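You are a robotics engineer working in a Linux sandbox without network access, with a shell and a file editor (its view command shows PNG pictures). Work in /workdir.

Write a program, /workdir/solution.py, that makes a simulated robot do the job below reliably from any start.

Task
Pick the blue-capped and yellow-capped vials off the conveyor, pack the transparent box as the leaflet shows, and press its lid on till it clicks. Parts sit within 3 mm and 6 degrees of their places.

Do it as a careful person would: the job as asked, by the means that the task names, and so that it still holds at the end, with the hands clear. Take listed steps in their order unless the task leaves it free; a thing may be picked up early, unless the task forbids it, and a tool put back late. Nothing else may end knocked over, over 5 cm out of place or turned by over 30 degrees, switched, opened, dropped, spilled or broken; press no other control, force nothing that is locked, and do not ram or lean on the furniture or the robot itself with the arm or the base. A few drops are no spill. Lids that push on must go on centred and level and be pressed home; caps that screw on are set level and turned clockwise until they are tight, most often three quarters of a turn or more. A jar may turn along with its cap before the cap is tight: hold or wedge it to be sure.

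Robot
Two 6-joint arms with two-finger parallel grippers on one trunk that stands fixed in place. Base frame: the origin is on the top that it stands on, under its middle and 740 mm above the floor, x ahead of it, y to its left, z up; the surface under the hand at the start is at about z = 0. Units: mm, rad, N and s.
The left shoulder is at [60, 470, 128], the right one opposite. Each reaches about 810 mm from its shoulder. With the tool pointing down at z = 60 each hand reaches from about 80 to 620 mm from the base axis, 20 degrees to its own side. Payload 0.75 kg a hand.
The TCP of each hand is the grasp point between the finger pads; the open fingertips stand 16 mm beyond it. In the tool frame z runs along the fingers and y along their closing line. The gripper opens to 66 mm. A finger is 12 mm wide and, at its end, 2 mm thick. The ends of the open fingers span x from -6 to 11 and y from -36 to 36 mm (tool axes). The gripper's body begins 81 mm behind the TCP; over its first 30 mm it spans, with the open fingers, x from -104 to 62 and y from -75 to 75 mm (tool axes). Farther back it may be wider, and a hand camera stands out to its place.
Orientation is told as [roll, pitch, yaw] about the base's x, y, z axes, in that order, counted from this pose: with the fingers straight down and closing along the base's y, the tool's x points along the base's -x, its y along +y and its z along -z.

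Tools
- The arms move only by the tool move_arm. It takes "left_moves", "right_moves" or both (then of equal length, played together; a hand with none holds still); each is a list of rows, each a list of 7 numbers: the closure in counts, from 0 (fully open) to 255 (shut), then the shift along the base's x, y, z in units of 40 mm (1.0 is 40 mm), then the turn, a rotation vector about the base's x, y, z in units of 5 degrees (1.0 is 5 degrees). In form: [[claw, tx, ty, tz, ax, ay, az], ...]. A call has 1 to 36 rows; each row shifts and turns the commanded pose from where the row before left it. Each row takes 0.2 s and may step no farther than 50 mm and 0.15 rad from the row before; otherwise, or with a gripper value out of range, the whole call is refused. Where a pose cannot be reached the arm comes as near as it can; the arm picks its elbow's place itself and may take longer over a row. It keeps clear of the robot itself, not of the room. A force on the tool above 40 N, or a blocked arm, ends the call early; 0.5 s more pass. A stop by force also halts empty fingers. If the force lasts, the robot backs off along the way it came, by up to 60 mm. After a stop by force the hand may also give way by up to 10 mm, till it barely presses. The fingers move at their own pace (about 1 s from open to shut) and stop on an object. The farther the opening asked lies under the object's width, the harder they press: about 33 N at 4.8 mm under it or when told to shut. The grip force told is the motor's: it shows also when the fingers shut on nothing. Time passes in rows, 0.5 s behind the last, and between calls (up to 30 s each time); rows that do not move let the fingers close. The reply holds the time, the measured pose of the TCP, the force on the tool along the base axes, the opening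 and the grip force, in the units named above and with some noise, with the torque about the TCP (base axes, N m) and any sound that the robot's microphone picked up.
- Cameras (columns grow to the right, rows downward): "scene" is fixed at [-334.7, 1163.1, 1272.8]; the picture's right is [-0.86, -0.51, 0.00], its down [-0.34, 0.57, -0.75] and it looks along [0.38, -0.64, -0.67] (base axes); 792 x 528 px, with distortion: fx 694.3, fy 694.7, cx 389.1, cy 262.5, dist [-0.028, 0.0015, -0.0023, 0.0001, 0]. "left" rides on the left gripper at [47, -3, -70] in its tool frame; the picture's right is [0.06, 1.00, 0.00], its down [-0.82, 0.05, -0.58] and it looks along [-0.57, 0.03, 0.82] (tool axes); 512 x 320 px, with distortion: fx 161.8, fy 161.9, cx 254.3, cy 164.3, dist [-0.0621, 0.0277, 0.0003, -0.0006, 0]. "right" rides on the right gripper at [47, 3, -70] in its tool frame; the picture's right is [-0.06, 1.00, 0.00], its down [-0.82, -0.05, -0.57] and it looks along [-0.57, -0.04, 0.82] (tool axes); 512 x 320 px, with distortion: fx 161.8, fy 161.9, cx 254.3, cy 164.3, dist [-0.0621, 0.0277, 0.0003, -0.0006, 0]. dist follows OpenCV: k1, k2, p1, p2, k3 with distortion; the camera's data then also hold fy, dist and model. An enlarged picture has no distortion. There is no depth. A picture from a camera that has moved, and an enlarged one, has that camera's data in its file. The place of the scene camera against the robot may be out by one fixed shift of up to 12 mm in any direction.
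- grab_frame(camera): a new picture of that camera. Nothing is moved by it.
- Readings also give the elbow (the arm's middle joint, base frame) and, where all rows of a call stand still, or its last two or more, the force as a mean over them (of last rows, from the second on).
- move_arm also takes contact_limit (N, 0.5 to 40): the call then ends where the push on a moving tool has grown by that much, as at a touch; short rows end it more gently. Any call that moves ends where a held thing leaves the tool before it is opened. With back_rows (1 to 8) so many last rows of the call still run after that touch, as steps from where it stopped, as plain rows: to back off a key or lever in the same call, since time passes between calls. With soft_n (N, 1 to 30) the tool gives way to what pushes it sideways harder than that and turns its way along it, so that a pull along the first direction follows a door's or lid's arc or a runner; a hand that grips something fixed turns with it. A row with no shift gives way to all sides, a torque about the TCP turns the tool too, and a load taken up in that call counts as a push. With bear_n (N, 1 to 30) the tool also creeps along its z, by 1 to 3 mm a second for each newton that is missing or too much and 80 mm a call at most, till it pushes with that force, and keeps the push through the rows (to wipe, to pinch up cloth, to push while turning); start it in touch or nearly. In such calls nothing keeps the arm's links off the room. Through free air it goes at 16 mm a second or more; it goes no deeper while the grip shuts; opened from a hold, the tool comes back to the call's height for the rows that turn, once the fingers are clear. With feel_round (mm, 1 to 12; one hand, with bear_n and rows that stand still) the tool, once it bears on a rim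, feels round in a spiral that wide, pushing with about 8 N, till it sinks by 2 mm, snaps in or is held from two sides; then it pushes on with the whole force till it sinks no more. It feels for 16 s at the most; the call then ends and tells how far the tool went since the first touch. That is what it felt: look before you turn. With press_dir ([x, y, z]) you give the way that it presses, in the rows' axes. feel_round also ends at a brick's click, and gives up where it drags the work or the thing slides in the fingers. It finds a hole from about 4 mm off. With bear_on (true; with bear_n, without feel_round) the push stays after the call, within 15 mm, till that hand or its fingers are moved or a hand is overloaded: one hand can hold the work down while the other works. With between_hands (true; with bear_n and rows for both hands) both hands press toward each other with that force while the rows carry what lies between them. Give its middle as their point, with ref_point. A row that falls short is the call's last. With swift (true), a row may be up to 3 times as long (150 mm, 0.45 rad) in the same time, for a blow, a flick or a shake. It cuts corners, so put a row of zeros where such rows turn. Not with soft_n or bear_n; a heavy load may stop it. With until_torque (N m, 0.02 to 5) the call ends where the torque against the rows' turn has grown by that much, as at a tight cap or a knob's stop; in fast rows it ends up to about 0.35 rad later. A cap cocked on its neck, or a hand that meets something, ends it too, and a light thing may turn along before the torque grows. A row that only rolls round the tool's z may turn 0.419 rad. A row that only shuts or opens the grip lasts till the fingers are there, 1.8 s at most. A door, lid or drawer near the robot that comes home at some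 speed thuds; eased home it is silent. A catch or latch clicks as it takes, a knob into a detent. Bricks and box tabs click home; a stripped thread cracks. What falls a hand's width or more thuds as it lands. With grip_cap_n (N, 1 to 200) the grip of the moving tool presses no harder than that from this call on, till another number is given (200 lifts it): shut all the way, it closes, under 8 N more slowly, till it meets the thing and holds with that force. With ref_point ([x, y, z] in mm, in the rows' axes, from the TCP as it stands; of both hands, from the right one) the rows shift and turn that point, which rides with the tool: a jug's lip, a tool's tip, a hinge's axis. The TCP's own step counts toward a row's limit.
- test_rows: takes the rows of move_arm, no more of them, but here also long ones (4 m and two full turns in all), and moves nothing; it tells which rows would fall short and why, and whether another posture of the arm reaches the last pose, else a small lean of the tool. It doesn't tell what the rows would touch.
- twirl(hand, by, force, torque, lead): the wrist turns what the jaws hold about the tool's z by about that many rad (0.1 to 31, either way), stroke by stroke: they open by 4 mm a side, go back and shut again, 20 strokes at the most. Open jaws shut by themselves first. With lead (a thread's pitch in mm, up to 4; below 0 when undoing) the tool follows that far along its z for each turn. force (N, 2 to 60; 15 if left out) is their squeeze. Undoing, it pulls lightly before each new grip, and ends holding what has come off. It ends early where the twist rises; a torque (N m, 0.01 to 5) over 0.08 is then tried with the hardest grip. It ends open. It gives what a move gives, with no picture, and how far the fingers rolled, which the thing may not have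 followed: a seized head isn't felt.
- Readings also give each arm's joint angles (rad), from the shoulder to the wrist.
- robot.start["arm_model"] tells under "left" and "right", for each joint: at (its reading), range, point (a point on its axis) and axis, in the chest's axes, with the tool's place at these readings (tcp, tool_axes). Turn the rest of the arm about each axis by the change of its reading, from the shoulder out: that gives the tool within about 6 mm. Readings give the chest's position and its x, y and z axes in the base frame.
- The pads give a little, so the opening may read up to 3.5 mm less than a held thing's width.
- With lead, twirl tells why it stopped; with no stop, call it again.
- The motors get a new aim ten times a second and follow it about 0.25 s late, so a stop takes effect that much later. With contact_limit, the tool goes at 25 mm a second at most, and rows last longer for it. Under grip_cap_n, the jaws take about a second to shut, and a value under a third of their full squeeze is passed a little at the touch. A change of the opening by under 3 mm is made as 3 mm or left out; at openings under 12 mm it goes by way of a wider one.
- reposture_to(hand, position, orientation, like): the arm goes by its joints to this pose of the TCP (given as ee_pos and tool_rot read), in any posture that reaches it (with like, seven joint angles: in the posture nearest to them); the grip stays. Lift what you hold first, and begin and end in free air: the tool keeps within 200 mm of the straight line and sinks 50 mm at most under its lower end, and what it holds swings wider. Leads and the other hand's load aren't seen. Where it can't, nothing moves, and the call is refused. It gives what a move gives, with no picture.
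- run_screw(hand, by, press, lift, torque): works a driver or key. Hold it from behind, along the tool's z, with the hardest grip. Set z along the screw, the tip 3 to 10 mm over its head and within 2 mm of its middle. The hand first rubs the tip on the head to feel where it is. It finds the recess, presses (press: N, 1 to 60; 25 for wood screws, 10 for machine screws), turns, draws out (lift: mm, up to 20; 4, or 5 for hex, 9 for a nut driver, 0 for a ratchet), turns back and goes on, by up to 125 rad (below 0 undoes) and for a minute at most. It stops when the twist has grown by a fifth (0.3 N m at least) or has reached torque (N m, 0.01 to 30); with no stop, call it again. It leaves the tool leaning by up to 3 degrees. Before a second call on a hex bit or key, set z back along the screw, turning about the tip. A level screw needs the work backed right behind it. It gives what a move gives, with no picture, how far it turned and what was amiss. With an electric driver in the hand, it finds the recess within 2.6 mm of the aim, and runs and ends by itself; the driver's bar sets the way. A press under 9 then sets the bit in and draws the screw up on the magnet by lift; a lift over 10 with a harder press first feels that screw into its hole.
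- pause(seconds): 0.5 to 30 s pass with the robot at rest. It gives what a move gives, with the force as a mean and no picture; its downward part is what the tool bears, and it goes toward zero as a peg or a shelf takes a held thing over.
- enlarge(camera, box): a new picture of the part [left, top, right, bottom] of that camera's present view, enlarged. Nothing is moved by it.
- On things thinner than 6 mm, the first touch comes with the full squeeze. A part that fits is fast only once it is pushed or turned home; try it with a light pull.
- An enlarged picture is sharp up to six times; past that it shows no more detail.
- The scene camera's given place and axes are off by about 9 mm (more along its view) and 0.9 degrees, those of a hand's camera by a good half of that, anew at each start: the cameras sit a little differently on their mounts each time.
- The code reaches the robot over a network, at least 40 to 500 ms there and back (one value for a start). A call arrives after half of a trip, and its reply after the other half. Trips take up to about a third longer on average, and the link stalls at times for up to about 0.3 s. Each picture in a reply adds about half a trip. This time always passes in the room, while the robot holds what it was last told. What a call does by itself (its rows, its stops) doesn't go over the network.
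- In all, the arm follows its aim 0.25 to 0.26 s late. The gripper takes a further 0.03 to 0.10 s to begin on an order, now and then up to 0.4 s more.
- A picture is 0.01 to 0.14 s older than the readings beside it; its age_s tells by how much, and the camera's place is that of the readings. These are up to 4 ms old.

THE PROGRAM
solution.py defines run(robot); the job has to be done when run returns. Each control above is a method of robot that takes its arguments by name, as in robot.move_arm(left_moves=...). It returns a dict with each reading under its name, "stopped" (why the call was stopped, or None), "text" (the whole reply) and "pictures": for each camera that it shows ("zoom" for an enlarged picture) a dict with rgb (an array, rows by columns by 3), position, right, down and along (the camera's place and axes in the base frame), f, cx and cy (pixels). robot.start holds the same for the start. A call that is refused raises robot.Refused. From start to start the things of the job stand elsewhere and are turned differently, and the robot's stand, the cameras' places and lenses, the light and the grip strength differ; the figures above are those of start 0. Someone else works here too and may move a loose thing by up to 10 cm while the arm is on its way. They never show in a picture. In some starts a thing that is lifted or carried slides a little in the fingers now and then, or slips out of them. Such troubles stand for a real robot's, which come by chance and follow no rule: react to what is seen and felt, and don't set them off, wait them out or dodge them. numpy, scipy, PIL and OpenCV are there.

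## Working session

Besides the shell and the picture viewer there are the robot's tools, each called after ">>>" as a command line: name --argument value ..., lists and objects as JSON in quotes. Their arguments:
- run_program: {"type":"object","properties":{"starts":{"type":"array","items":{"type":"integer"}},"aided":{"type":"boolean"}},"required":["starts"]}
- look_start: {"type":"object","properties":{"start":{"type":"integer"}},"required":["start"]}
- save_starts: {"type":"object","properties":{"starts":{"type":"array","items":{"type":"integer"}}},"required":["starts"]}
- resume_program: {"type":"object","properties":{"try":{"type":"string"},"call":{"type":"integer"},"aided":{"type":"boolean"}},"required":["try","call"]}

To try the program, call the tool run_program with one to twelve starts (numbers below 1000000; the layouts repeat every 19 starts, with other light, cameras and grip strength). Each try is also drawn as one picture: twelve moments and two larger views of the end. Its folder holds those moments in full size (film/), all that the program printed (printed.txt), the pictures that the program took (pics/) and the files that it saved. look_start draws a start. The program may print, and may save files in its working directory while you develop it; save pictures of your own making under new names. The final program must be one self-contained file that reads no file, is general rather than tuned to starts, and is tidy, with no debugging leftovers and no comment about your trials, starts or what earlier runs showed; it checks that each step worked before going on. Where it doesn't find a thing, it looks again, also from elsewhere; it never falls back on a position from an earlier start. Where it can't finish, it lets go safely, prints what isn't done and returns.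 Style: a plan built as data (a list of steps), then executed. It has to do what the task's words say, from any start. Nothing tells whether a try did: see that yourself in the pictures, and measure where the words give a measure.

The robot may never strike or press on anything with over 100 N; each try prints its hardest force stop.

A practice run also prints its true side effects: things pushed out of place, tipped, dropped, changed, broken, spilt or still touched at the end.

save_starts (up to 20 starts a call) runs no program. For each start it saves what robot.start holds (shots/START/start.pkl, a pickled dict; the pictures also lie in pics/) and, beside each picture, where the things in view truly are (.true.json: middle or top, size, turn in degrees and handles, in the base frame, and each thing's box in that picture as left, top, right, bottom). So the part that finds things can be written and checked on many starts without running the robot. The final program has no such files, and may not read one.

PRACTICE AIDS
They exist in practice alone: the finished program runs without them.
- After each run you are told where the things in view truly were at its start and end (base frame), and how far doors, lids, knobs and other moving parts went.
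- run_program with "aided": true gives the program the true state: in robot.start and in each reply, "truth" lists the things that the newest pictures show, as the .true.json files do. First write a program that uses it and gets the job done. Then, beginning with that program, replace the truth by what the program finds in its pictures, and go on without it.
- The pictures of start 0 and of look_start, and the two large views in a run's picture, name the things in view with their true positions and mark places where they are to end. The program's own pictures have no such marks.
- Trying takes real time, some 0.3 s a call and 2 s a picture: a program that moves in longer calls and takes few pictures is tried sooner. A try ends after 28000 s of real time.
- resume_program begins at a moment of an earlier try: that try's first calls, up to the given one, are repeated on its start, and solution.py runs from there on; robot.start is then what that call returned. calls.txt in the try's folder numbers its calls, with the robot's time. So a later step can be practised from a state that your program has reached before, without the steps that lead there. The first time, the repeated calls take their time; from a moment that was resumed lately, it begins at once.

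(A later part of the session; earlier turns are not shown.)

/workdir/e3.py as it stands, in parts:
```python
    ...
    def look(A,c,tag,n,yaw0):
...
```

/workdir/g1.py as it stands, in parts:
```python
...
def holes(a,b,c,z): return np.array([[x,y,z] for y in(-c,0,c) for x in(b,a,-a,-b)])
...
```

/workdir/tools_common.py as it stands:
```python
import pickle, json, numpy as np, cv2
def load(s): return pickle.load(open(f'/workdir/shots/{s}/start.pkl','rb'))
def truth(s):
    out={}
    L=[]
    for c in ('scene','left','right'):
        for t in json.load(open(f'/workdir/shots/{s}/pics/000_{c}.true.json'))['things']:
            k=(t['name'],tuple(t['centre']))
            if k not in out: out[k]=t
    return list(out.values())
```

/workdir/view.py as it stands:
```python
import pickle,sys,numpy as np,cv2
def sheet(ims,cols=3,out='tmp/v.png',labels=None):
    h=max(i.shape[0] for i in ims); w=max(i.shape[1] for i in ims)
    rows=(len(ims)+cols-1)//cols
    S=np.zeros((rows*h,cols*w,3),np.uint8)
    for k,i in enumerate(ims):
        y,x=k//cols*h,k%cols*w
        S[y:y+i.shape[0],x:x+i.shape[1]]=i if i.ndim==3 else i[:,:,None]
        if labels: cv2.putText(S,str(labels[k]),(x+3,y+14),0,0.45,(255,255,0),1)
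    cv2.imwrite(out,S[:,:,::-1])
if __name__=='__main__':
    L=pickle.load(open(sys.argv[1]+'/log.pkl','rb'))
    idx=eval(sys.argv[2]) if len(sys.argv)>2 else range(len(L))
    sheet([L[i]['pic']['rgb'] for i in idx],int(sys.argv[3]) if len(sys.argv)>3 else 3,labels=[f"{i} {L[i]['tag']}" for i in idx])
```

View /workdir/tmp/v.png

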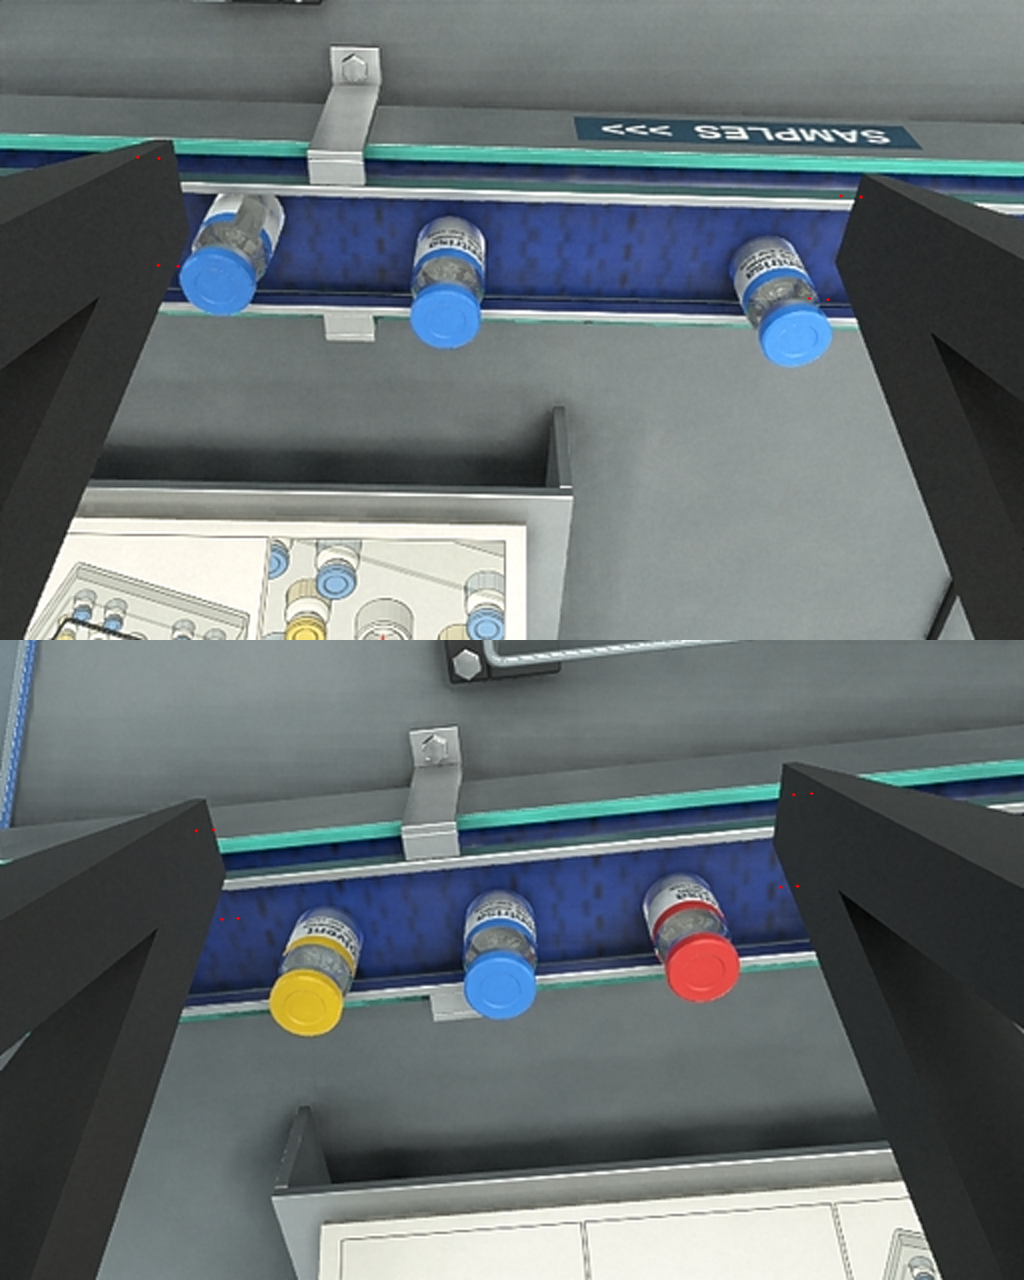

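```bash
cd /workdir; df -h . | tail -1; ls runs/010_start18/pics | head -5; cat runs/010_start18/pics/$(ls runs/010_start18/pics | grep json | head -1); echo; mkdir -p src old; mv e?.py g?.py old/; cat > src/00_head.py <<'E'
"""Packs the sample vial box: insert, yellow vials, blue vials, desiccant, lid.

The arms' readings are off by several degrees, so each arm first calibrates itself on the
white insert and goes on refining that with every later look.  Each part is measured just
before it is gripped, again in the fingers over its place, and once more after release.
Lengths are in mm and angles in rad; poses are 4 x 4 matrices in the base frame.
"""
from collections import namedtuple
from dataclasses import dataclass

import cv2
import numpy as np
from scipy.ndimage import map_coordinates
from scipy.optimize import least_squares, linear_sum_assignment
from scipy.spatial.transform import Rotation

DEG = np.pi / 180
X, Y, Z = np.eye(3)


class Trouble(Exception):
    """A step did not work out."""

E
cat > src/10_geometry.py <<'E'

# ---------------------------------------------------------------- geometry

def turn(vector):
    return cv2.Rodrigues(np.array(vector, float))[0]


def frame(position=(0, 0, 0), rotation=np.eye(3)):
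    pose = np.eye(4)
    pose[:3, :3], pose[:3, 3] = rotation, position
    return pose


def flat(x, y, z, yaw=0.0):
    return frame((x, y, z), turn(Z * yaw))


def twist(vector):
    return frame(vector[:3], turn(vector[3:]))


def untwist(pose):
    return np.concatenate([pose[..., :3, 3], Rotation.from_matrix(pose[..., :3, :3]).as_rotvec()], -1)


def inv(pose):
    return np.linalg.inv(pose)


def carry(pose, points):
    return np.asarray(points, float) @ np.swapaxes(pose[..., :3, :3], -1, -2) + (
        pose[..., None, :3, 3] if pose.ndim > 2 else pose[:3, 3])


def shifted(pose, shift):
    return frame(shift) @ pose


def gap(start, goal):
    """Shift and rotation vector, in base axes, that lead from one pose to the other."""
    rotation = goal[..., :3, :3] @ np.swapaxes(start[..., :3, :3], -1, -2)
    return np.concatenate([goal[..., :3, 3] - start[..., :3, 3], Rotation.from_matrix(rotation).as_rotvec()], -1)


def wrap(angle, period=2 * np.pi):
    return (angle + period / 2) % period - period / 2


def heading(pose):
    return np.arctan2(pose[1, 0], pose[0, 0])


def tilt(pose):
    return np.arccos(np.clip(pose[2, 2], -1, 1))


def norm(vector):
    return np.linalg.norm(vector, axis=-1)


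def spokes(angles):
    angles = np.asarray(angles, float)
    return np.stack([np.cos(angles), np.sin(angles), np.zeros_like(angles)], -1)


DOWN = np.diag([-1.0, 1.0, -1.0])


def attitude(yaw, lean=0.0, roll=0.0):
    """Tool axes: fingers down, their tips swung by lean towards the direction yaw."""
    return turn(Z * yaw) @ turn(-Y * lean) @ turn(X * roll) @ DOWN

E
cat > src/20_arm.py <<'E'

# ---------------------------------------------------------------- arms

JOINTS = [0, 1, 3, 4, 5, 6]
PLAY = np.array([0.12, 0.75, 0.4, 0.1, 0.15, 0.1]) * DEG     # how far friction lets each joint trail
WRIST = np.array([0.0, 0.0, -200.0])                         # in the tool frame
FULL_OPENING = 66.0
TIP = 16.0                                                   # the fingertips lie this far beyond the TCP
# Spread of an arm's unknowns: joint offsets, the camera's place on its mount, give under gravity.
SPREAD = np.r_[np.full(6, 2 * DEG), 4, 4, 7, np.full(3, 0.6 * DEG), np.full(4, 0.3 * DEG / 300)]


def finger_span(z):
    """A finger's lowest and highest tool x, and its thickness, at tool z."""
    back = np.clip(TIP - z, 0, None)
    return -2 - 0.42 * back, 9.5 + 0.24 * back, np.minimum(2 + 0.36 * back, 24)


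def camera_pose(picture):
    axes = np.array([picture['right'], picture['down'], picture['along']]).T
    return frame(picture['position'], Rotation.from_matrix(axes).as_matrix())


class Arm:
    """One arm: its calibrated kinematics and moves that allow for the joints' friction."""

    def __init__(self, robot, side):
        self.robot, self.side = robot, side
        start, model = robot.start, robot.start['arm_model'][side]
        chest = frame(start['chest position'])
        points = carry(chest, np.array(model['point'])[JOINTS])
        axes = np.array(model['axis'])[JOINTS]
        self.screws = np.zeros((6, 4, 4))
        for screw, point, axis in zip(self.screws, points, axes / norm(axes)[:, None]):
            screw[:3, :3] = np.cross(np.eye(3), axis)
            screw[:3, 3] = np.cross(point, axis)
        self.rest = np.array(model['at'])[JOINTS]
        self.rest_tool = chest @ frame(model['tcp'], Rotation.from_matrix(np.array(model['tool_axes']).T).as_matrix())
        self.shoulder = points[1]
        self.sign = np.sign(self.shoulder[1])
        self.errors = np.zeros(len(SPREAD))
        self.lead = np.zeros(6)                 # how far each joint's aim lies ahead of the joint
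        self.claw = 0.0
        self.pad = np.array([2.5, 0.0])         # middle of the pads in tool x and y
        self.calibrated = False
        self.read(start)
        self.mount = inv(self.reading) @ camera_pose(start['pictures'][side])

    def forward(self, angles):
        pose = np.eye(4)
        for screw, angle in zip(self.screws, np.moveaxis(angles - self.rest, -1, 0)):
            angle = np.asarray(angle)[..., None, None]
            pose = pose @ (np.eye(4) + np.sin(angle) * screw + (1 - np.cos(angle)) * (screw @ screw))
        return pose @ self.rest_tool

    def levers(self, angles):
        """How much the hand rises per radian of the four joints that bear its weight."""
        nudged = self.forward(angles[..., None, :] + np.vstack([np.zeros(6), np.eye(6)[1:5] * 1e-4]))
        heights = nudged[..., 2, 3] + nudged[..., 2, 2] * WRIST[2] / 2
        return (heights[..., 1:] - heights[..., :1]) / 1e-4

    def tool_at(self, angles, errors=None, levers=None):
        """Where the tool truly is when the motors read these angles."""
        errors = self.errors if errors is None else errors
        true = angles + errors[:6]
        true[..., 1:5] -= errors[12:] * (self.levers(angles) if levers is None else levers)
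        return self.forward(true)

    def lens(self, errors=None):
        """The camera's pose in the tool frame."""
        return self.mount @ twist((self.errors if errors is None else errors)[6:12])

    @property
    def tool(self):
        return self.tool_at(self.angles)

    @staticmethod
    def rates(model, angles):
        """A model's pose at these angles and its Jacobian."""
        poses = model(angles + np.vstack([np.zeros(6), np.eye(6) * 1e-5]))
        return poses[0], gap(poses[:1], poses[1:]).T / 1e-5

    def solve(self, model, goal, angles, rounds=6):
        scale = np.r_[1, 1, 1, 200, 200, 200][:, None]
        for _ in range(rounds):
            pose, rates = self.rates(model, angles)
            rates, miss = rates * scale, gap(pose, goal) * scale[:, 0]
            if norm(miss) < 1e-3:
                break
            angles = angles + np.linalg.solve(rates.T @ rates + 20 * np.eye(6), rates.T @ miss)
        return angles

    def read(self, reply):
        key = self.side + '_'
        rotation = Rotation.from_euler('xyz', reply[key + 'tool_rot']).as_matrix() @ DOWN
        self.reading = frame(reply[key + 'ee_pos'], rotation)
        self.angles = self.solve(self.forward, self.reading, np.array(reply[key + 'joint angles'])[JOINTS])
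        self.width = reply[key + 'gripper_width']
        self.force = np.array(reply[key + 'ft_force'])
        self.text = reply['text']

    def bearing(self, point):
        return np.arctan2(point[1] - self.shoulder[1], point[0] - self.shoulder[0])

    def route(self, start, goal, pace):
        """Poses from start to goal on an arc round the shoulder that does not wind up the wrist."""
        def polar(pose):
            offset, bearing = pose[:3, 3] - self.shoulder, self.bearing(pose[:3, 3])
            yaw = np.arctan2(-pose[0, 1], pose[1, 1])
            lean = untwist(frame(rotation=turn(-Z * yaw) @ pose[:3, :3] @ DOWN))[3:]
            return np.r_[bearing, norm(offset[:2]), offset[2], wrap(yaw - bearing), lean]

        def poses(count):
            return np.array([frame(self.shoulder + radius * spokes(bearing) + height * Z,
                                   turn(Z * (bearing + yaw)) @ turn(lean) @ DOWN)
                             for bearing, radius, height, yaw, *lean in np.linspace(*ends, count + 1)])

        ends = polar(start), polar(goal)
        coarse = poses(8)
        steps = gap(coarse[:-1], coarse[1:])
        longest = max(norm(steps[:, :3]).max() / pace, norm(steps[:, 3:]).max() / min(0.12, pace / 100))
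        return poses(max(1, int(np.ceil(8 * longest))))

    def send(self, steps, **options):
        """Plays steps (shift and rotation vector each); returns why the arm stopped, or None."""
        rows = [[float(self.claw), *map(float, step[:3] / 40), *map(float, step[3:] / (5 * DEG))] for step in steps]
        for first in range(0, len(rows), 36):
            reply = self.robot.move_arm(**{self.side + '_moves': rows[first:first + 36]}, **options)
            self.read(reply)
            if reply['stopped']:
                return reply['stopped']
        return None

    def drive(self, target, course, pace, **options):
        """Aims each joint past its target by its play; course is the way in which it arrives."""
        before, lead = self.angles, np.where(np.abs(course) > 0.02 * DEG, np.sign(course) * PLAY, self.lead)
        poses = self.route(self.forward(before + self.lead), self.forward(target + lead), pace)
        stopped = self.send([*gap(poses[:-1], poses[1:]), np.zeros(6)], **options)
        self.lead = np.where(np.abs(self.angles - before) > 0.3 * DEG, lead,
                             np.clip(target + lead - self.angles, -PLAY, PLAY))
        return stopped

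    def move(self, goal, pace=40.0, **options):
        """Takes the tool to a true pose."""
        trail = [self.angles]
        for pose in self.route(self.tool, goal, 40.0)[1:]:
            trail.append(self.solve(self.tool_at, pose, trail[-1], 2))
        target = self.solve(self.tool_at, goal, trail[-1])
        return self.drive(target, target - trail[max(0, len(trail) - 3)], pace, **options)

    def nudge(self, goal, point, pace=6.0, **options):
        """A small exact move of a point of the tool.  The shoulder has too much play to turn
        back by a little, so the tool tilts slightly instead."""
        pose, rates = self.rates(lambda angles: self.tool_at(angles) @ frame(point), self.angles)
        miss = gap(pose, goal @ frame(point))
        step = np.linalg.solve(rates, miss)
        if step[1] * self.lead[1] < 0.5 * abs(step[1]) * PLAY[1] and abs(step[1]) < 0.5 * DEG:
            weights = np.array([10, 10, 2, 2 / DEG, 2 / DEG, 10 / DEG])
            others = [0, 2, 3, 4, 5]
            step = np.zeros(6)
            step[others] = np.linalg.lstsq(rates[:, others] * weights[:, None], miss * weights, rcond=None)[0]
        return self.drive(self.angles + step, step, pace, **options)

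    def set_opening(self, width):
        """Sets the opening that the next move will ask for."""
        self.claw = float(np.clip(255 * (1 - width / FULL_OPENING), 0, 255))

    def grip(self, width):
        self.set_opening(width)
        return self.send(np.zeros((3, 6)))

E
cat > src/30_vision.py <<'E'

# ---------------------------------------------------------------- vision

CLEAR_VIEW = np.array([-np.sin(7 * DEG), 0, np.cos(7 * DEG)])    # tool axes: amid what the fingers leave free

# Points on a thing's edges: the edge's direction, the direction in which the picture's layer
# falls off, the layer (see View.layer) and, for thin bright lines rather than steps, their width.
Edges = namedtuple('Edges', 'points along falling layer width')
Fit = namedtuple('Fit', 'pose covariance share count')
Post = namedtuple('Post', 'pose radius height')


class View:
    """A picture and the camera that took it."""

    def __init__(self, picture, arm=None):
        self.rgb = np.asarray(picture['rgb'], np.float32)
        self.focal = np.array([picture['f'], picture.get('fy', picture['f'])])
        self.centre = np.array([picture['cx'], picture['cy']])
        self.dist = picture.get('dist', np.zeros(5))
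        self.told, self.arm, self.layers = camera_pose(picture), arm, {}
        if arm:
            self.angles = arm.solve(arm.forward, self.told @ inv(arm.mount), arm.angles)
            self.opening = arm.width

    @property
    def pose(self):
        return self.arm.tool_at(self.angles) @ self.arm.lens() if self.arm else self.told

    def pixels(self, points):
        """Pixels of points given in the camera's frame."""
        depth = np.maximum(points[..., 2], 1e-3)
        x, y = np.clip(points[..., 0] / depth, -3, 3), np.clip(points[..., 1] / depth, -3, 3)
        k1, k2, p1, p2, k3 = self.dist
        r2 = x * x + y * y
        radial = 1 + r2 * (k1 + r2 * (k2 + r2 * k3))
        return self.centre + self.focal * np.stack([x * radial + 2 * p1 * x * y + p2 * (r2 + 2 * x * x),
                                                    y * radial + 2 * p2 * x * y + p1 * (r2 + 2 * y * y)], -1)

    def shows(self, points, margin=2.5):
        """Which of these points (camera frame) are in the picture and not behind the fingers."""
        pixels = self.pixels(points)
        shown = (points[..., 2] > 20) & np.all((pixels > 3) & (pixels < np.array(self.rgb.shape[1::-1]) - 4), -1)
        if self.arm and margin is not None:
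            lens = self.arm.lens()
            rays = points @ lens[:3, :3].T
            for z in np.linspace(-45, TIP + margin, 12):
                part = (z - lens[2, 3]) / np.maximum(rays[..., 2], 1e-3)
                x, y = lens[0, 3] + part * rays[..., 0], lens[1, 3] + part * rays[..., 1] - self.arm.pad[1]
                shown &= ~((part < 1) & (x < finger_span(z)[1] + margin) & (np.abs(y) > self.opening / 2 - margin))
        return shown

    def layer(self, name):
        if name not in self.layers:
            self.layers[name] = self.make_layer(name)
        return self.layers[name]

    def make_layer(self, name):
        red, green, blue = cv2.split(cv2.GaussianBlur(self.rgb, (0, 0), 0.6))
        grey = (red + green + blue) / 3
        if name == 'grey':
            return grey
        if name == 'bluer':
            return blue - red
        if name == 'redder':
            return red - blue
        if name == 'lines':
            return np.minimum(cv2.morphologyEx(grey, cv2.MORPH_TOPHAT, np.ones((5, 5), np.uint8)), 20) / 20
        tints = {'blue': np.minimum(green - red, blue - green) * 1.5,
                 'yellow': np.minimum(green, red) - blue - np.maximum(red - green, 0),
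                 'orange': np.minimum(red - green, 1.5 * (green - blue)) * 1.5 - np.maximum(green - blue, 0) * 0.5,
                 'red': red - green - 1.5 * np.abs(green - blue)}
        return np.clip(tints[name] / (grey + 30) * 2.5 - 0.25, 0, 1)

    def plan(self, name, middle, reach, height, cell):
        """A layer as it would lie on a level plane (rows along y), and where the picture shows it."""
        ticks = np.arange(-round(reach / cell), round(reach / cell) + 1) * cell
        x, y = np.meshgrid(middle[0] + ticks, middle[1] + ticks)
        points = carry(inv(self.pose), np.stack([x, y, np.full_like(x, height)], -1))
        pixels = self.pixels(points).astype(np.float32)
        return cv2.remap(self.layer(name), pixels, None, cv2.INTER_LINEAR), self.shows(points)


def edges(points, along, falling, layer, width=0.0):
    points = np.reshape(points, (-1, 3))
    return Edges(points, np.broadcast_to(along, points.shape), np.broadcast_to(falling, points.shape),
                 np.full(len(points), layer, 'U8'), np.full(len(points), width))


def joined(*groups):
    return Edges(*(np.concatenate(field) for field in zip(*groups)))


def arc(middle, radius, angles, layer, falling):
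    """Part of a level circle; falling is +1 outward, -1 inward, or a direction."""
    out = spokes(angles)
    return edges(middle + radius * out, np.cross(Z, out), out * falling if np.isscalar(falling) else falling, layer)


def rectangle(length, breadth, height, layer, width=0.0, count=36):
    """A level rectangle of these half sizes; the layer falls off outward."""
    run = np.linspace(-0.93, 0.93, count)[:, None]
    return joined(*(edges(out * far * side + along * run * half + Z * height, along, out * side, layer, width)
                    for out, far, along, half in ((X, length, Y, breadth), (Y, breadth, X, length)) for side in (-1, 1)))


def behind(posts, eye, points):
    """Which points are hidden from the eye by one of these cylinders."""
    hidden = np.zeros(len(points), bool)
    for pose, radius, height in posts:
        start, ends = carry(inv(pose), eye), carry(inv(pose), points)
        rays = ends - start
        fall = np.minimum(rays[:, 2], -1e-6)
        enter, leave = np.clip((height - start[2]) / fall, 0, 1), np.clip(-start[2] / fall, 0, 1)
        part = np.clip(-(rays[:, :2] @ start[:2]) / (norm(rays[:, :2]) ** 2 + 1e-9), enter, leave)
        hidden |= (leave > enter + 1e-4) & (norm(start[:2] + part[:, None] * rays[:, :2]) < radius)
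    return hidden


def trace(view, pose, outline, reach):
    """Looks across each edge, within reach pixels; gives the pixels found, their normals, and where it found any."""
    points = carry(pose, outline.points)
    pixels = view.pixels(points)
    along = view.pixels(carry(pose, outline.points + 0.1 * outline.along)) - pixels
    along /= norm(along)[:, None] + 1e-9
    across = along[:, ::-1] * [1, -1]
    across *= np.where(np.sum(across * (view.pixels(carry(pose, outline.points + 0.1 * outline.falling)) - pixels), 1)
                       < 0, -1, 1)[:, None]
    offsets = np.arange(-reach, reach + 0.01, 0.25)
    span = np.where(outline.width > 0, np.maximum(1.8, outline.width * view.focal[0] / points[:, 2]), 0.75)

    def profile(shift):
        values = np.zeros((len(points), len(offsets)))
        for name in set(outline.layer):
            rows = outline.layer == name
            spots = pixels[rows, None] + (offsets + shift[rows, None])[..., None] * across[rows, None]
            for slide in (-1, 0, 1):
                at = spots + slide * along[rows, None]
                values[rows] += map_coordinates(view.layer(name), [at[..., 1], at[..., 0]], order=1, mode='nearest') / 3
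        return values

    inside, outside = profile(-span), profile(span)
    strength = inside - outside
    if outline.width.any():
        middle = (profile(-span / 4) + profile(span / 4)) / 2
        strength = np.where(outline.width[:, None] > 0, middle - np.maximum(inside, outside), strength)
    best = np.argmax(strength * (1 - 0.3 * (offsets / reach) ** 2), 1)
    peak = strength[np.arange(len(best)), best]
    weights = np.clip(strength - 0.6 * peak[:, None], 0, None) * (np.abs(offsets - offsets[best, None]) < 2.1) + 1e-9
    found = (peak > np.where(outline.width > 0, 3, 6)) & (best > 0) & (best < len(offsets) - 1)
    return pixels + across * (weights @ offsets / weights.sum(1))[:, None], across, found


def fit(view, outline, guess, doubt, reaches, pivot=None, posts=(), margin=2.5):
    """Fits a thing's edges to the picture.  outline(eye) gives the edges seen from a point in the
    thing's frame; doubt is the guess's spread as a twist about pivot (the camera if left out)."""
    camera = view.pose
    pivot = np.eye(4) if pivot is None else inv(camera) @ pivot
    local, change = inv(pivot) @ inv(camera) @ guess, np.zeros(6)
    doubt = np.repeat(doubt, 6 // len(doubt)) * np.repeat([1, DEG], 3)
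    for reach in reaches:
        pose = pivot @ twist(change) @ local
        seen = outline(inv(pose)[:3, 3])
        points = carry(pose, seen.points)
        shown = view.shows(points, margin) & ~behind(posts, camera[:3, 3], carry(camera, points))
        if shown.sum() < 12:
            return Fit(guess, np.diag(doubt ** 2), 0.0, 0)
        seen = Edges(*(field[shown] for field in seen))
        pixels, across, found = trace(view, pose, seen, reach)
        slack = max(0.35, reach / 7)
        for _ in range(4):
            trials = np.array([pivot @ twist(change + step) @ local for step in np.vstack([np.zeros(6), np.diag(doubt * 1e-3)])])
            misses = np.sum((view.pixels(carry(trials, seen.points)) - pixels) * across, -1)
            rates = (misses[1:] - misses[0]).T * 1e3
            weights = found / (1 + (misses[0] / slack) ** 2) / (3 * slack) ** 2
            information = rates.T @ (rates * weights[:, None]) + np.eye(6)
            change -= doubt * np.linalg.solve(information, rates.T @ (weights * misses[0]) + change / doubt)
    good = found & (np.abs(misses[0]) < 0.8)
    return Fit(camera @ pivot @ twist(change) @ local, np.linalg.inv(information) * np.outer(doubt, doubt),
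               good.mean(), int(good.sum()))


def match(layers, middle, cell, yaws, scales=(1.0,), count=3):
    """Slides a pattern over plans; layers are (plan, points, weight).  Gives the best (score, x, y, yaw, scale)."""
    best, which = np.full(layers[0][0].shape, -np.inf), np.zeros(layers[0][0].shape, int)
    options = [(yaw, scale) for yaw in yaws for scale in scales]
    for index, (yaw, scale) in enumerate(options):
        score = 0
        for plan, points, weight in layers:
            cells = np.round(points @ turn(Z * yaw).T * scale / cell).astype(int)[:, :2]
            half = np.abs(cells).max()
            kernel = np.zeros((2 * half + 1,) * 2, np.float32)
            np.add.at(kernel, (cells[:, 1] + half, cells[:, 0] + half), weight / len(cells))
            score = score + cv2.filter2D(np.float32(plan), -1, kernel, borderType=cv2.BORDER_CONSTANT)
        which[score > best], best = index, np.maximum(best, score)
    rows, columns = np.nonzero(best >= cv2.dilate(np.float32(best), np.ones((int(24 / cell) | 1,) * 2, np.uint8)) - 1e-7)
    half = len(best) // 2
    return [(best[row, column], middle[0] + (column - half) * cell, middle[1] + (row - half) * cell, *options[which[row, column]])
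            for row, column in sorted(zip(rows, columns), key=lambda at: -best[at])[:count]]


def patch(length, breadth, step):
    x, y = np.meshgrid(np.arange(-length, length + 0.01, step), np.arange(-breadth, breadth + 0.01, step))
    return np.stack([x.ravel(), y.ravel(), np.zeros(x.size)], -1)


def ring(inner, outer, step):
    points = patch(np.ceil(outer / step) * step, np.ceil(outer / step) * step, step)
    return points[(norm(points) >= inner) & (norm(points) <= outer)]

E
cat > src/40_parts.py <<'E'

# ---------------------------------------------------------------- the parts' shapes and how they are found

INSERT_TOP, BOSS_TOP, BOSS_RADIUS = 19.0, 38.0, 15.0
HOLES = np.array([[along, across, 0.0] for across in (-41, 0, 41) for along in (-86, -45, 45, 86)])
BOX_LENGTH, BOX_BREADTH, BOX_TOP, BOX_FLOOR = 116.0, 71.0, 62.0, 2.0       # length and breadth are half sizes
ROUND = np.linspace(0, 2 * np.pi, 24, endpoint=False)


def insert_outline(eye):
    outline = joined(*(arc(hole + Z * INSERT_TOP, 12.87, ROUND, 'grey', -1) for hole in HOLES),
                     rectangle(111.45, 66.4, INSERT_TOP, 'grey'))
    keep = ~behind([Post(np.eye(4), BOSS_RADIUS + 1, BOSS_TOP + 1)], eye, outline.points)
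    return joined(Edges(*(field[keep] for field in outline)), arc(Z * BOSS_TOP, 10.6, ROUND, 'grey', -1))


def spot_insert(view, middle, reach, floor=0.0, yaws=np.arange(0, 180, 6) * DEG):
    """Likely poses of the insert: a bright slab with dark holes."""
    plan, shown = view.plan('grey', middle, reach + 130, floor + INSERT_TOP, 4.0)
    plan = np.log(np.clip(plan, 60, 255)) * shown
    plan -= cv2.GaussianBlur(plan, (0, 0), 4) / (cv2.GaussianBlur(np.float32(shown), (0, 0), 4) + 1e-3)
    plan = np.clip(plan, -0.15, 0.15) / 0.15 * shown
    slab = patch(108, 64, 4)
    nearest = norm(slab[:, None] - HOLES).min(1)
    layers = [(plan, slab[nearest < 10], -1.0), (plan, slab[(nearest > 15) & (nearest < 24)], 1.0)]
    eye = view.pose[:3, 3]
    return [frame(eye + (np.array([x, y, floor + INSERT_TOP]) - eye) / scale - Z * INSERT_TOP, turn(Z * yaw))
            for score, x, y, yaw, scale in match(layers, middle, 4.0, yaws, (0.92, 1.0, 1.08)) if score > 0.35]

E
cat > devlib.py <<'E'
import pickle, glob, json, sys, time, numpy as np, cv2, types
from tools_common import load, truth
from view import sheet
np.set_printoptions(linewidth=220,suppress=True,precision=2)
src=''.join(open(f).read() for f in sorted(glob.glob('/workdir/src/*.py')))
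open('/workdir/tmp/sol.py','w').write(src); sys.path.insert(0,'/workdir/tmp')
import sol
from sol import *
class Fake:
    def __init__(s,start): s.start=start
def draw(view,items,s=2,crop=None):
    im=cv2.resize(view.rgb.astype(np.uint8),None,fx=s,fy=s,interpolation=cv2.INTER_CUBIC)
    for (pose,outline),c in zip(items,[(255,0,0),(0,255,0),(255,0,255),(255,255,0),(0,255,255)]*5):
        T=inv(view.pose)@pose; o=outline(inv(T)[:3,3]) if callable(outline) else outline
        P=carry(T,o.points if hasattr(o,'points') else o)
        for (x,y),v in zip(view.pixels(P),view.shows(P)):
            if abs(x)<5000 and abs(y)<5000: cv2.circle(im,(int(((x+.5)*s-.5)*16),int(((y+.5)*s-.5)*16)),16,c if v else (90,90,255),-1,cv2.LINE_AA,4)
    return im
E
cat > t1.py <<'E'
from devlib import *
for s in range(19):
    st=load(s); v=View(st['pictures']['scene']); t=time.time(); c=spot_insert(v,(180,350),300)
    tr=[t for t in truth(s) if 'insert' in t['name']][0]
    print(s,tr['centre'],tr['yaw']%180,[(p[:3,3].round().tolist(),round(heading(p)/DEG)) for p in c],round(time.time()-t,2))
for run,s in (('006_start18',18),('006_start0',0)):
    st=load(s); a=Arm(Fake(st),'left'); L=pickle.load(open(f'runs/{run}/log.pkl','rb'))
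    tr=[t for t in truth(s) if 'insert' in t['name']][0]
    for l in L:
        if l['tag']!='ins': continue
        a.read({**l['read'],'text':''}); v=View(l['pic'],a); t=time.time()
        c=spot_insert(v,tr['centre'],100); t1=time.time()
        r=[fit(v,insert_outline,p,(15,5),[8,5,3,2,2],pivot=p) for p in c]
        print(s,[(f.pose[:3,3].round().tolist(),round(tilt(f.pose)/DEG,1),round(f.share,2),f.count) for f in r],round(t1-t,2),round(time.time()-t1,2))
E
python3 t1.py
```

```text
/dev/vda        252G  1.7G   80G   3% /
000_left.json
000_left.png
000_right.json
000_right.png
000_scene.json
{"position": [265.3, 166.2, 336.3], "right": [-0.0572, 0.9983, 0.0087], "down": [0.8204, 0.0421, 0.5702], "along": [0.5688, 0.0398, -0.8215], "f": 161.8, "cx": 254.3, "cy": 164.3, "fy": 161.9, "dist": [-0.0621, 0.0277, 0.0003, -0.0006, 0], "model": "radial", "age_s": 0.025}
0 [243.0, 385.0, 19.0] 99.0 [([268.0, 354.0, 0.0], 102), ([308.0, 362.0, 0.0], 102), ([228.0, 346.0, 0.0], 102)] 0.67
1 [260.0, 364.0, 19.0] 36.0 [([268.0, 410.0, 0.0], 36), ([292.0, 374.0, 0.0], 36), ([244.0, 442.0, 0.0], 36)] 0.62
2 [168.0, 186.0, 19.0] 114.0 [([160.0, 194.0, 0.0], 114), ([124.0, 178.0, 0.0], 114), ([196.0, 210.0, 0.0], 114)] 0.56
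3 [214.0, 239.0, 19.0] 165.0 [([224.0, 258.0, 0.0], 162), ([236.0, 294.0, 0.0], 162), ([212.0, 218.0, 0.0], 162)] 0.52
4 [198.0, 255.0, 19.0] 95.0 [([156.0, 222.0, 0.0], 96), ([116.0, 218.0, 0.0], 96), ([196.0, 222.0, 0.0], 96)] 0.54
5 [161.0, 272.0, 19.0] 130.0 [([196.0, 298.0, 0.0], 132), ([164.0, 270.0, 0.0], 132), ([224.0, 326.0, 0.0], 132)] 0.54
6 [68.0, 266.0, 19.0] 149.0 [([-6.0, 332.0, -37.0], 66), ([-2.0, 428.0, -37.0], 60), ([-63.0, 415.0, -37.0], 150)] 0.53
7 [161.0, 274.0, 19.0] 36.0 [([152.0, 266.0, 0.0], 36), ([172.0, 234.0, 0.0], 36), ([128.0, 298.0, 0.0], 36)] 0.43
8 [159.0, 291.0, 19.0] 29.0 [([172.0, 306.0, 0.0], 30), ([192.0, 270.0, 0.0], 30), ([152.0, 342.0, 0.0], 30)] 0.6
9 [182.0, 309.0, 19.0] 165.0 [([172.0, 314.0, 0.0], 162), ([160.0, 274.0, 0.0], 162), ([184.0, 350.0, 0.0], 162)] 0.64
10 [130.0, 285.0, 19.0] 149.0 [([120.0, 290.0, 0.0], 150), ([140.0, 322.0, 0.0], 150), ([96.0, 254.0, 0.0], 150)] 0.64
11 [195.0, 297.0, 19.0] 10.0 [([124.0, 234.0, -73.0], 102), ([176.0, 290.0, 63.0], 12), ([163.0, 242.0, -73.0], 102)] 0.66
12 [274.0, 366.0, 19.0] 1.0 [([280.0, 370.0, 0.0], 0), ([280.0, 410.0, 0.0], 0), ([422.0, 334.0, -90.0], 90)] 0.66
13 [249.0, 356.0, 19.0] 177.0 [([248.0, 362.0, 0.0], 174), ([244.0, 322.0, 0.0], 174), ([252.0, 402.0, 0.0], 174)] 0.54
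14 [41.0, 278.0, 19.0] 163.0 [([48.0, 246.0, 0.0], 162), ([36.0, 210.0, 0.0], 162), ([60.0, 286.0, 0.0], 162)] 0.5
15 [221.0, 542.0, 19.0] 80.0 [([224.0, 530.0, 0.0], 84), ([184.0, 534.0, 0.0], 84), ([264.0, 522.0, 0.0], 78)] 0.61
16 [292.0, 389.0, 19.0] 84.0 [([304.0, 382.0, 0.0], 84), ([264.0, 386.0, 0.0], 84), ([344.0, 378.0, 0.0], 84)] 0.63
17 [243.0, 459.0, 19.0] 56.0 [([260.0, 446.0, 0.0], 54), ([224.0, 470.0, 0.0], 54), ([292.0, 426.0, 0.0], 60)] 0.45
18 [127.0, 235.0, 19.0] 115.0 [([124.0, 238.0, 0.0], 114), ([88.0, 222.0, 0.0], 114), ([160.0, 254.0, 0.0], 114)] 0.48
18 [([122.0, 247.0, 1.0], np.float64(1.5), np.float64(0.99), 359), ([159.0, 266.0, 0.0], np.float64(1.6), np.float64(0.53), 218), ([86.0, 228.0, 1.0], np.float64(1.5), np.float64(0.58), 168)] 0.33 0.17
18 [([122.0, 249.0, 0.0], np.float64(1.7), np.float64(0.99), 387), ([158.0, 268.0, -0.0], np.float64(1.9), np.float64(0.56), 236), ([85.0, 230.0, 1.0], np.float64(1.8), np.float64(0.6), 193)] 0.26 0.09
18 [([119.0, 242.0, 3.0], np.float64(1.7), np.float64(1.0), 390), ([156.0, 261.0, 2.0], np.float64(1.8), np.float64(0.63), 232), ([83.0, 223.0, 4.0], np.float64(1.7), np.float64(0.8), 234)] 0.26 0.13
18 [([119.0, 244.0, 5.0], np.float64(2.0), np.float64(1.0), 361), ([155.0, 262.0, 5.0], np.float64(2.2), np.float64(0.53), 217), ([138.0, 207.0, 4.0], np.float64(2.0), np.float64(0.53), 187)] 0.21 0.11
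18 [([156.0, 258.0, 4.0], np.float64(1.9), np.float64(0.61), 241), ([119.0, 239.0, 5.0], np.float64(1.9), np.float64(0.99), 318), ([174.0, 221.0, 3.0], np.float64(1.9), np.float64(0.27), 102)] 0.19 0.12
18 [([121.0, 244.0, 2.0], np.float64(1.5), np.float64(1.0), 371), ([85.0, 225.0, 3.0], np.float64(1.6), np.float64(0.75), 237), ([158.0, 263.0, 1.0], np.float64(1.9), np.float64(0.58), 178)] 0.31 0.14
18 [([118.0, 241.0, 6.0], np.float64(2.1), np.float64(1.0), 338), ([155.0, 260.0, 5.0], np.float64(2.2), np.float64(0.51), 208), ([137.0, 205.0, 5.0], np.float64(2.2), np.float64(0.53), 177)] 0.28 0.1
18 [([119.0, 238.0, 6.0], np.float64(1.8), np.float64(1.0), 375), ([83.0, 219.0, 7.0], np.float64(1.8), np.float64(0.69), 225), ([156.0, 256.0, 4.0], np.float64(2.0), np.float64(0.6), 201)] 0.3 0.19
18 [([122.0, 248.0, 0.0], np.float64(1.4), np.float64(1.0), 417), ([85.0, 229.0, 1.0], np.float64(1.4), np.float64(0.56), 227), ([158.0, 267.0, -0.0], np.float64(1.8), np.float64(0.56), 211)] 0.35 0.16
18 [([120.0, 248.0, 1.0], np.float64(1.9), np.float64(1.0), 421), ([156.0, 266.0, 1.0], np.float64(2.2), np.float64(0.54), 224), ([83.0, 229.0, 2.0], np.float64(2.0), np.float64(0.58), 213)] 0.31 0.18
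18 [([120.0, 244.0, 2.0], np.float64(1.4), np.float64(1.0), 389), ([157.0, 263.0, 1.0], np.float64(1.7), np.float64(0.62), 226), ([84.0, 225.0, 2.0], np.float64(1.5), np.float64(0.73), 224)] 0.33 0.09
18 [([119.0, 243.0, 7.0], np.float64(2.0), np.float64(1.0), 293), ([156.0, 262.0, 6.0], np.float64(2.1), np.float64(0.47), 167), ([143.0, 194.0, -17.0], np.float64(7.5), np.float64(0.21), 92)] 0.24 0.16
18 [([120.0, 244.0, 5.0], np.float64(2.0), np.float64(1.0), 296), ([156.0, 263.0, 4.0], np.float64(2.1), np.float64(0.46), 166), ([144.0, 194.0, -18.0], np.float64(5.9), np.float64(0.19), 82)] 0.35 0.19
0 [([252.0, 395.0, -7.0], np.float64(2.9), np.float64(1.0), 386), ([212.0, 390.0, -8.0], np.float64(2.7), np.float64(0.69), 232), ([293.0, 401.0, -6.0], np.float64(2.6), np.float64(0.61), 203)] 0.26 0.14
0 [([248.0, 396.0, -8.0], np.float64(2.8), np.float64(1.0), 418), ([288.0, 401.0, -8.0], np.float64(2.8), np.float64(0.61), 238), ([207.0, 391.0, -9.0], np.float64(2.9), np.float64(0.64), 224)] 0.27 0.15
0 [([245.0, 398.0, -10.0], np.float64(2.8), np.float64(1.0), 363), ([286.0, 403.0, -10.0], np.float64(2.8), np.float64(0.58), 234), ([240.0, 438.0, -8.0], np.float64(2.7), np.float64(0.48), 176)] 0.25 0.13
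0 [([251.0, 396.0, -8.0], np.float64(2.9), np.float64(0.99), 393), ([210.0, 390.0, -9.0], np.float64(2.8), np.float64(0.67), 239), ([292.0, 401.0, -7.0], np.float64(2.7), np.float64(0.59), 202)] 0.26 0.1
0 [([246.0, 398.0, -10.0], np.float64(2.9), np.float64(1.0), 403), ([286.0, 403.0, -9.0], np.float64(2.8), np.float64(0.56), 236), ([205.0, 393.0, -10.0], np.float64(2.9), np.float64(0.73), 217)] 0.27 0.11
0 [([246.0, 398.0, -9.0], np.float64(2.8), np.float64(1.0), 372), ([286.0, 403.0, -9.0], np.float64(2.7), np.float64(0.49), 186), ([205.0, 393.0, -10.0], np.float64(2.8), np.float64(0.6), 199)] 0.25 0.14
0 [([255.0, 392.0, -5.0], np.float64(2.8), np.float64(1.0), 374), ([214.0, 387.0, -6.0], np.float64(2.6), np.float64(0.71), 243), ([295.0, 397.0, -4.0], np.float64(2.5), np.float64(0.57), 175)] 0.27 0.13
0 [([235.0, 394.0, -15.0], np.float64(3.1), np.float64(1.0), 395), ([275.0, 399.0, -16.0], np.float64(3.3), np.float64(0.51), 220), ([194.0, 387.0, -15.0], np.float64(2.8), np.float64(0.55), 193)] 0.24 0.14
0 [([246.0, 398.0, -9.0], np.float64(2.9), np.float64(1.0), 366), ([287.0, 404.0, -8.0], np.float64(2.9), np.float64(0.51), 213), ([252.0, 358.0, -11.0], np.float64(2.8), np.float64(0.57), 201)] 0.25 0.14
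0 [([246.0, 398.0, -10.0], np.float64(2.9), np.float64(1.0), 361), ([286.0, 403.0, -10.0], np.float64(2.8), np.float64(0.5), 208), ([205.0, 392.0, -11.0], np.float64(2.9), np.float64(0.56), 165)] 0.27 0.15
```

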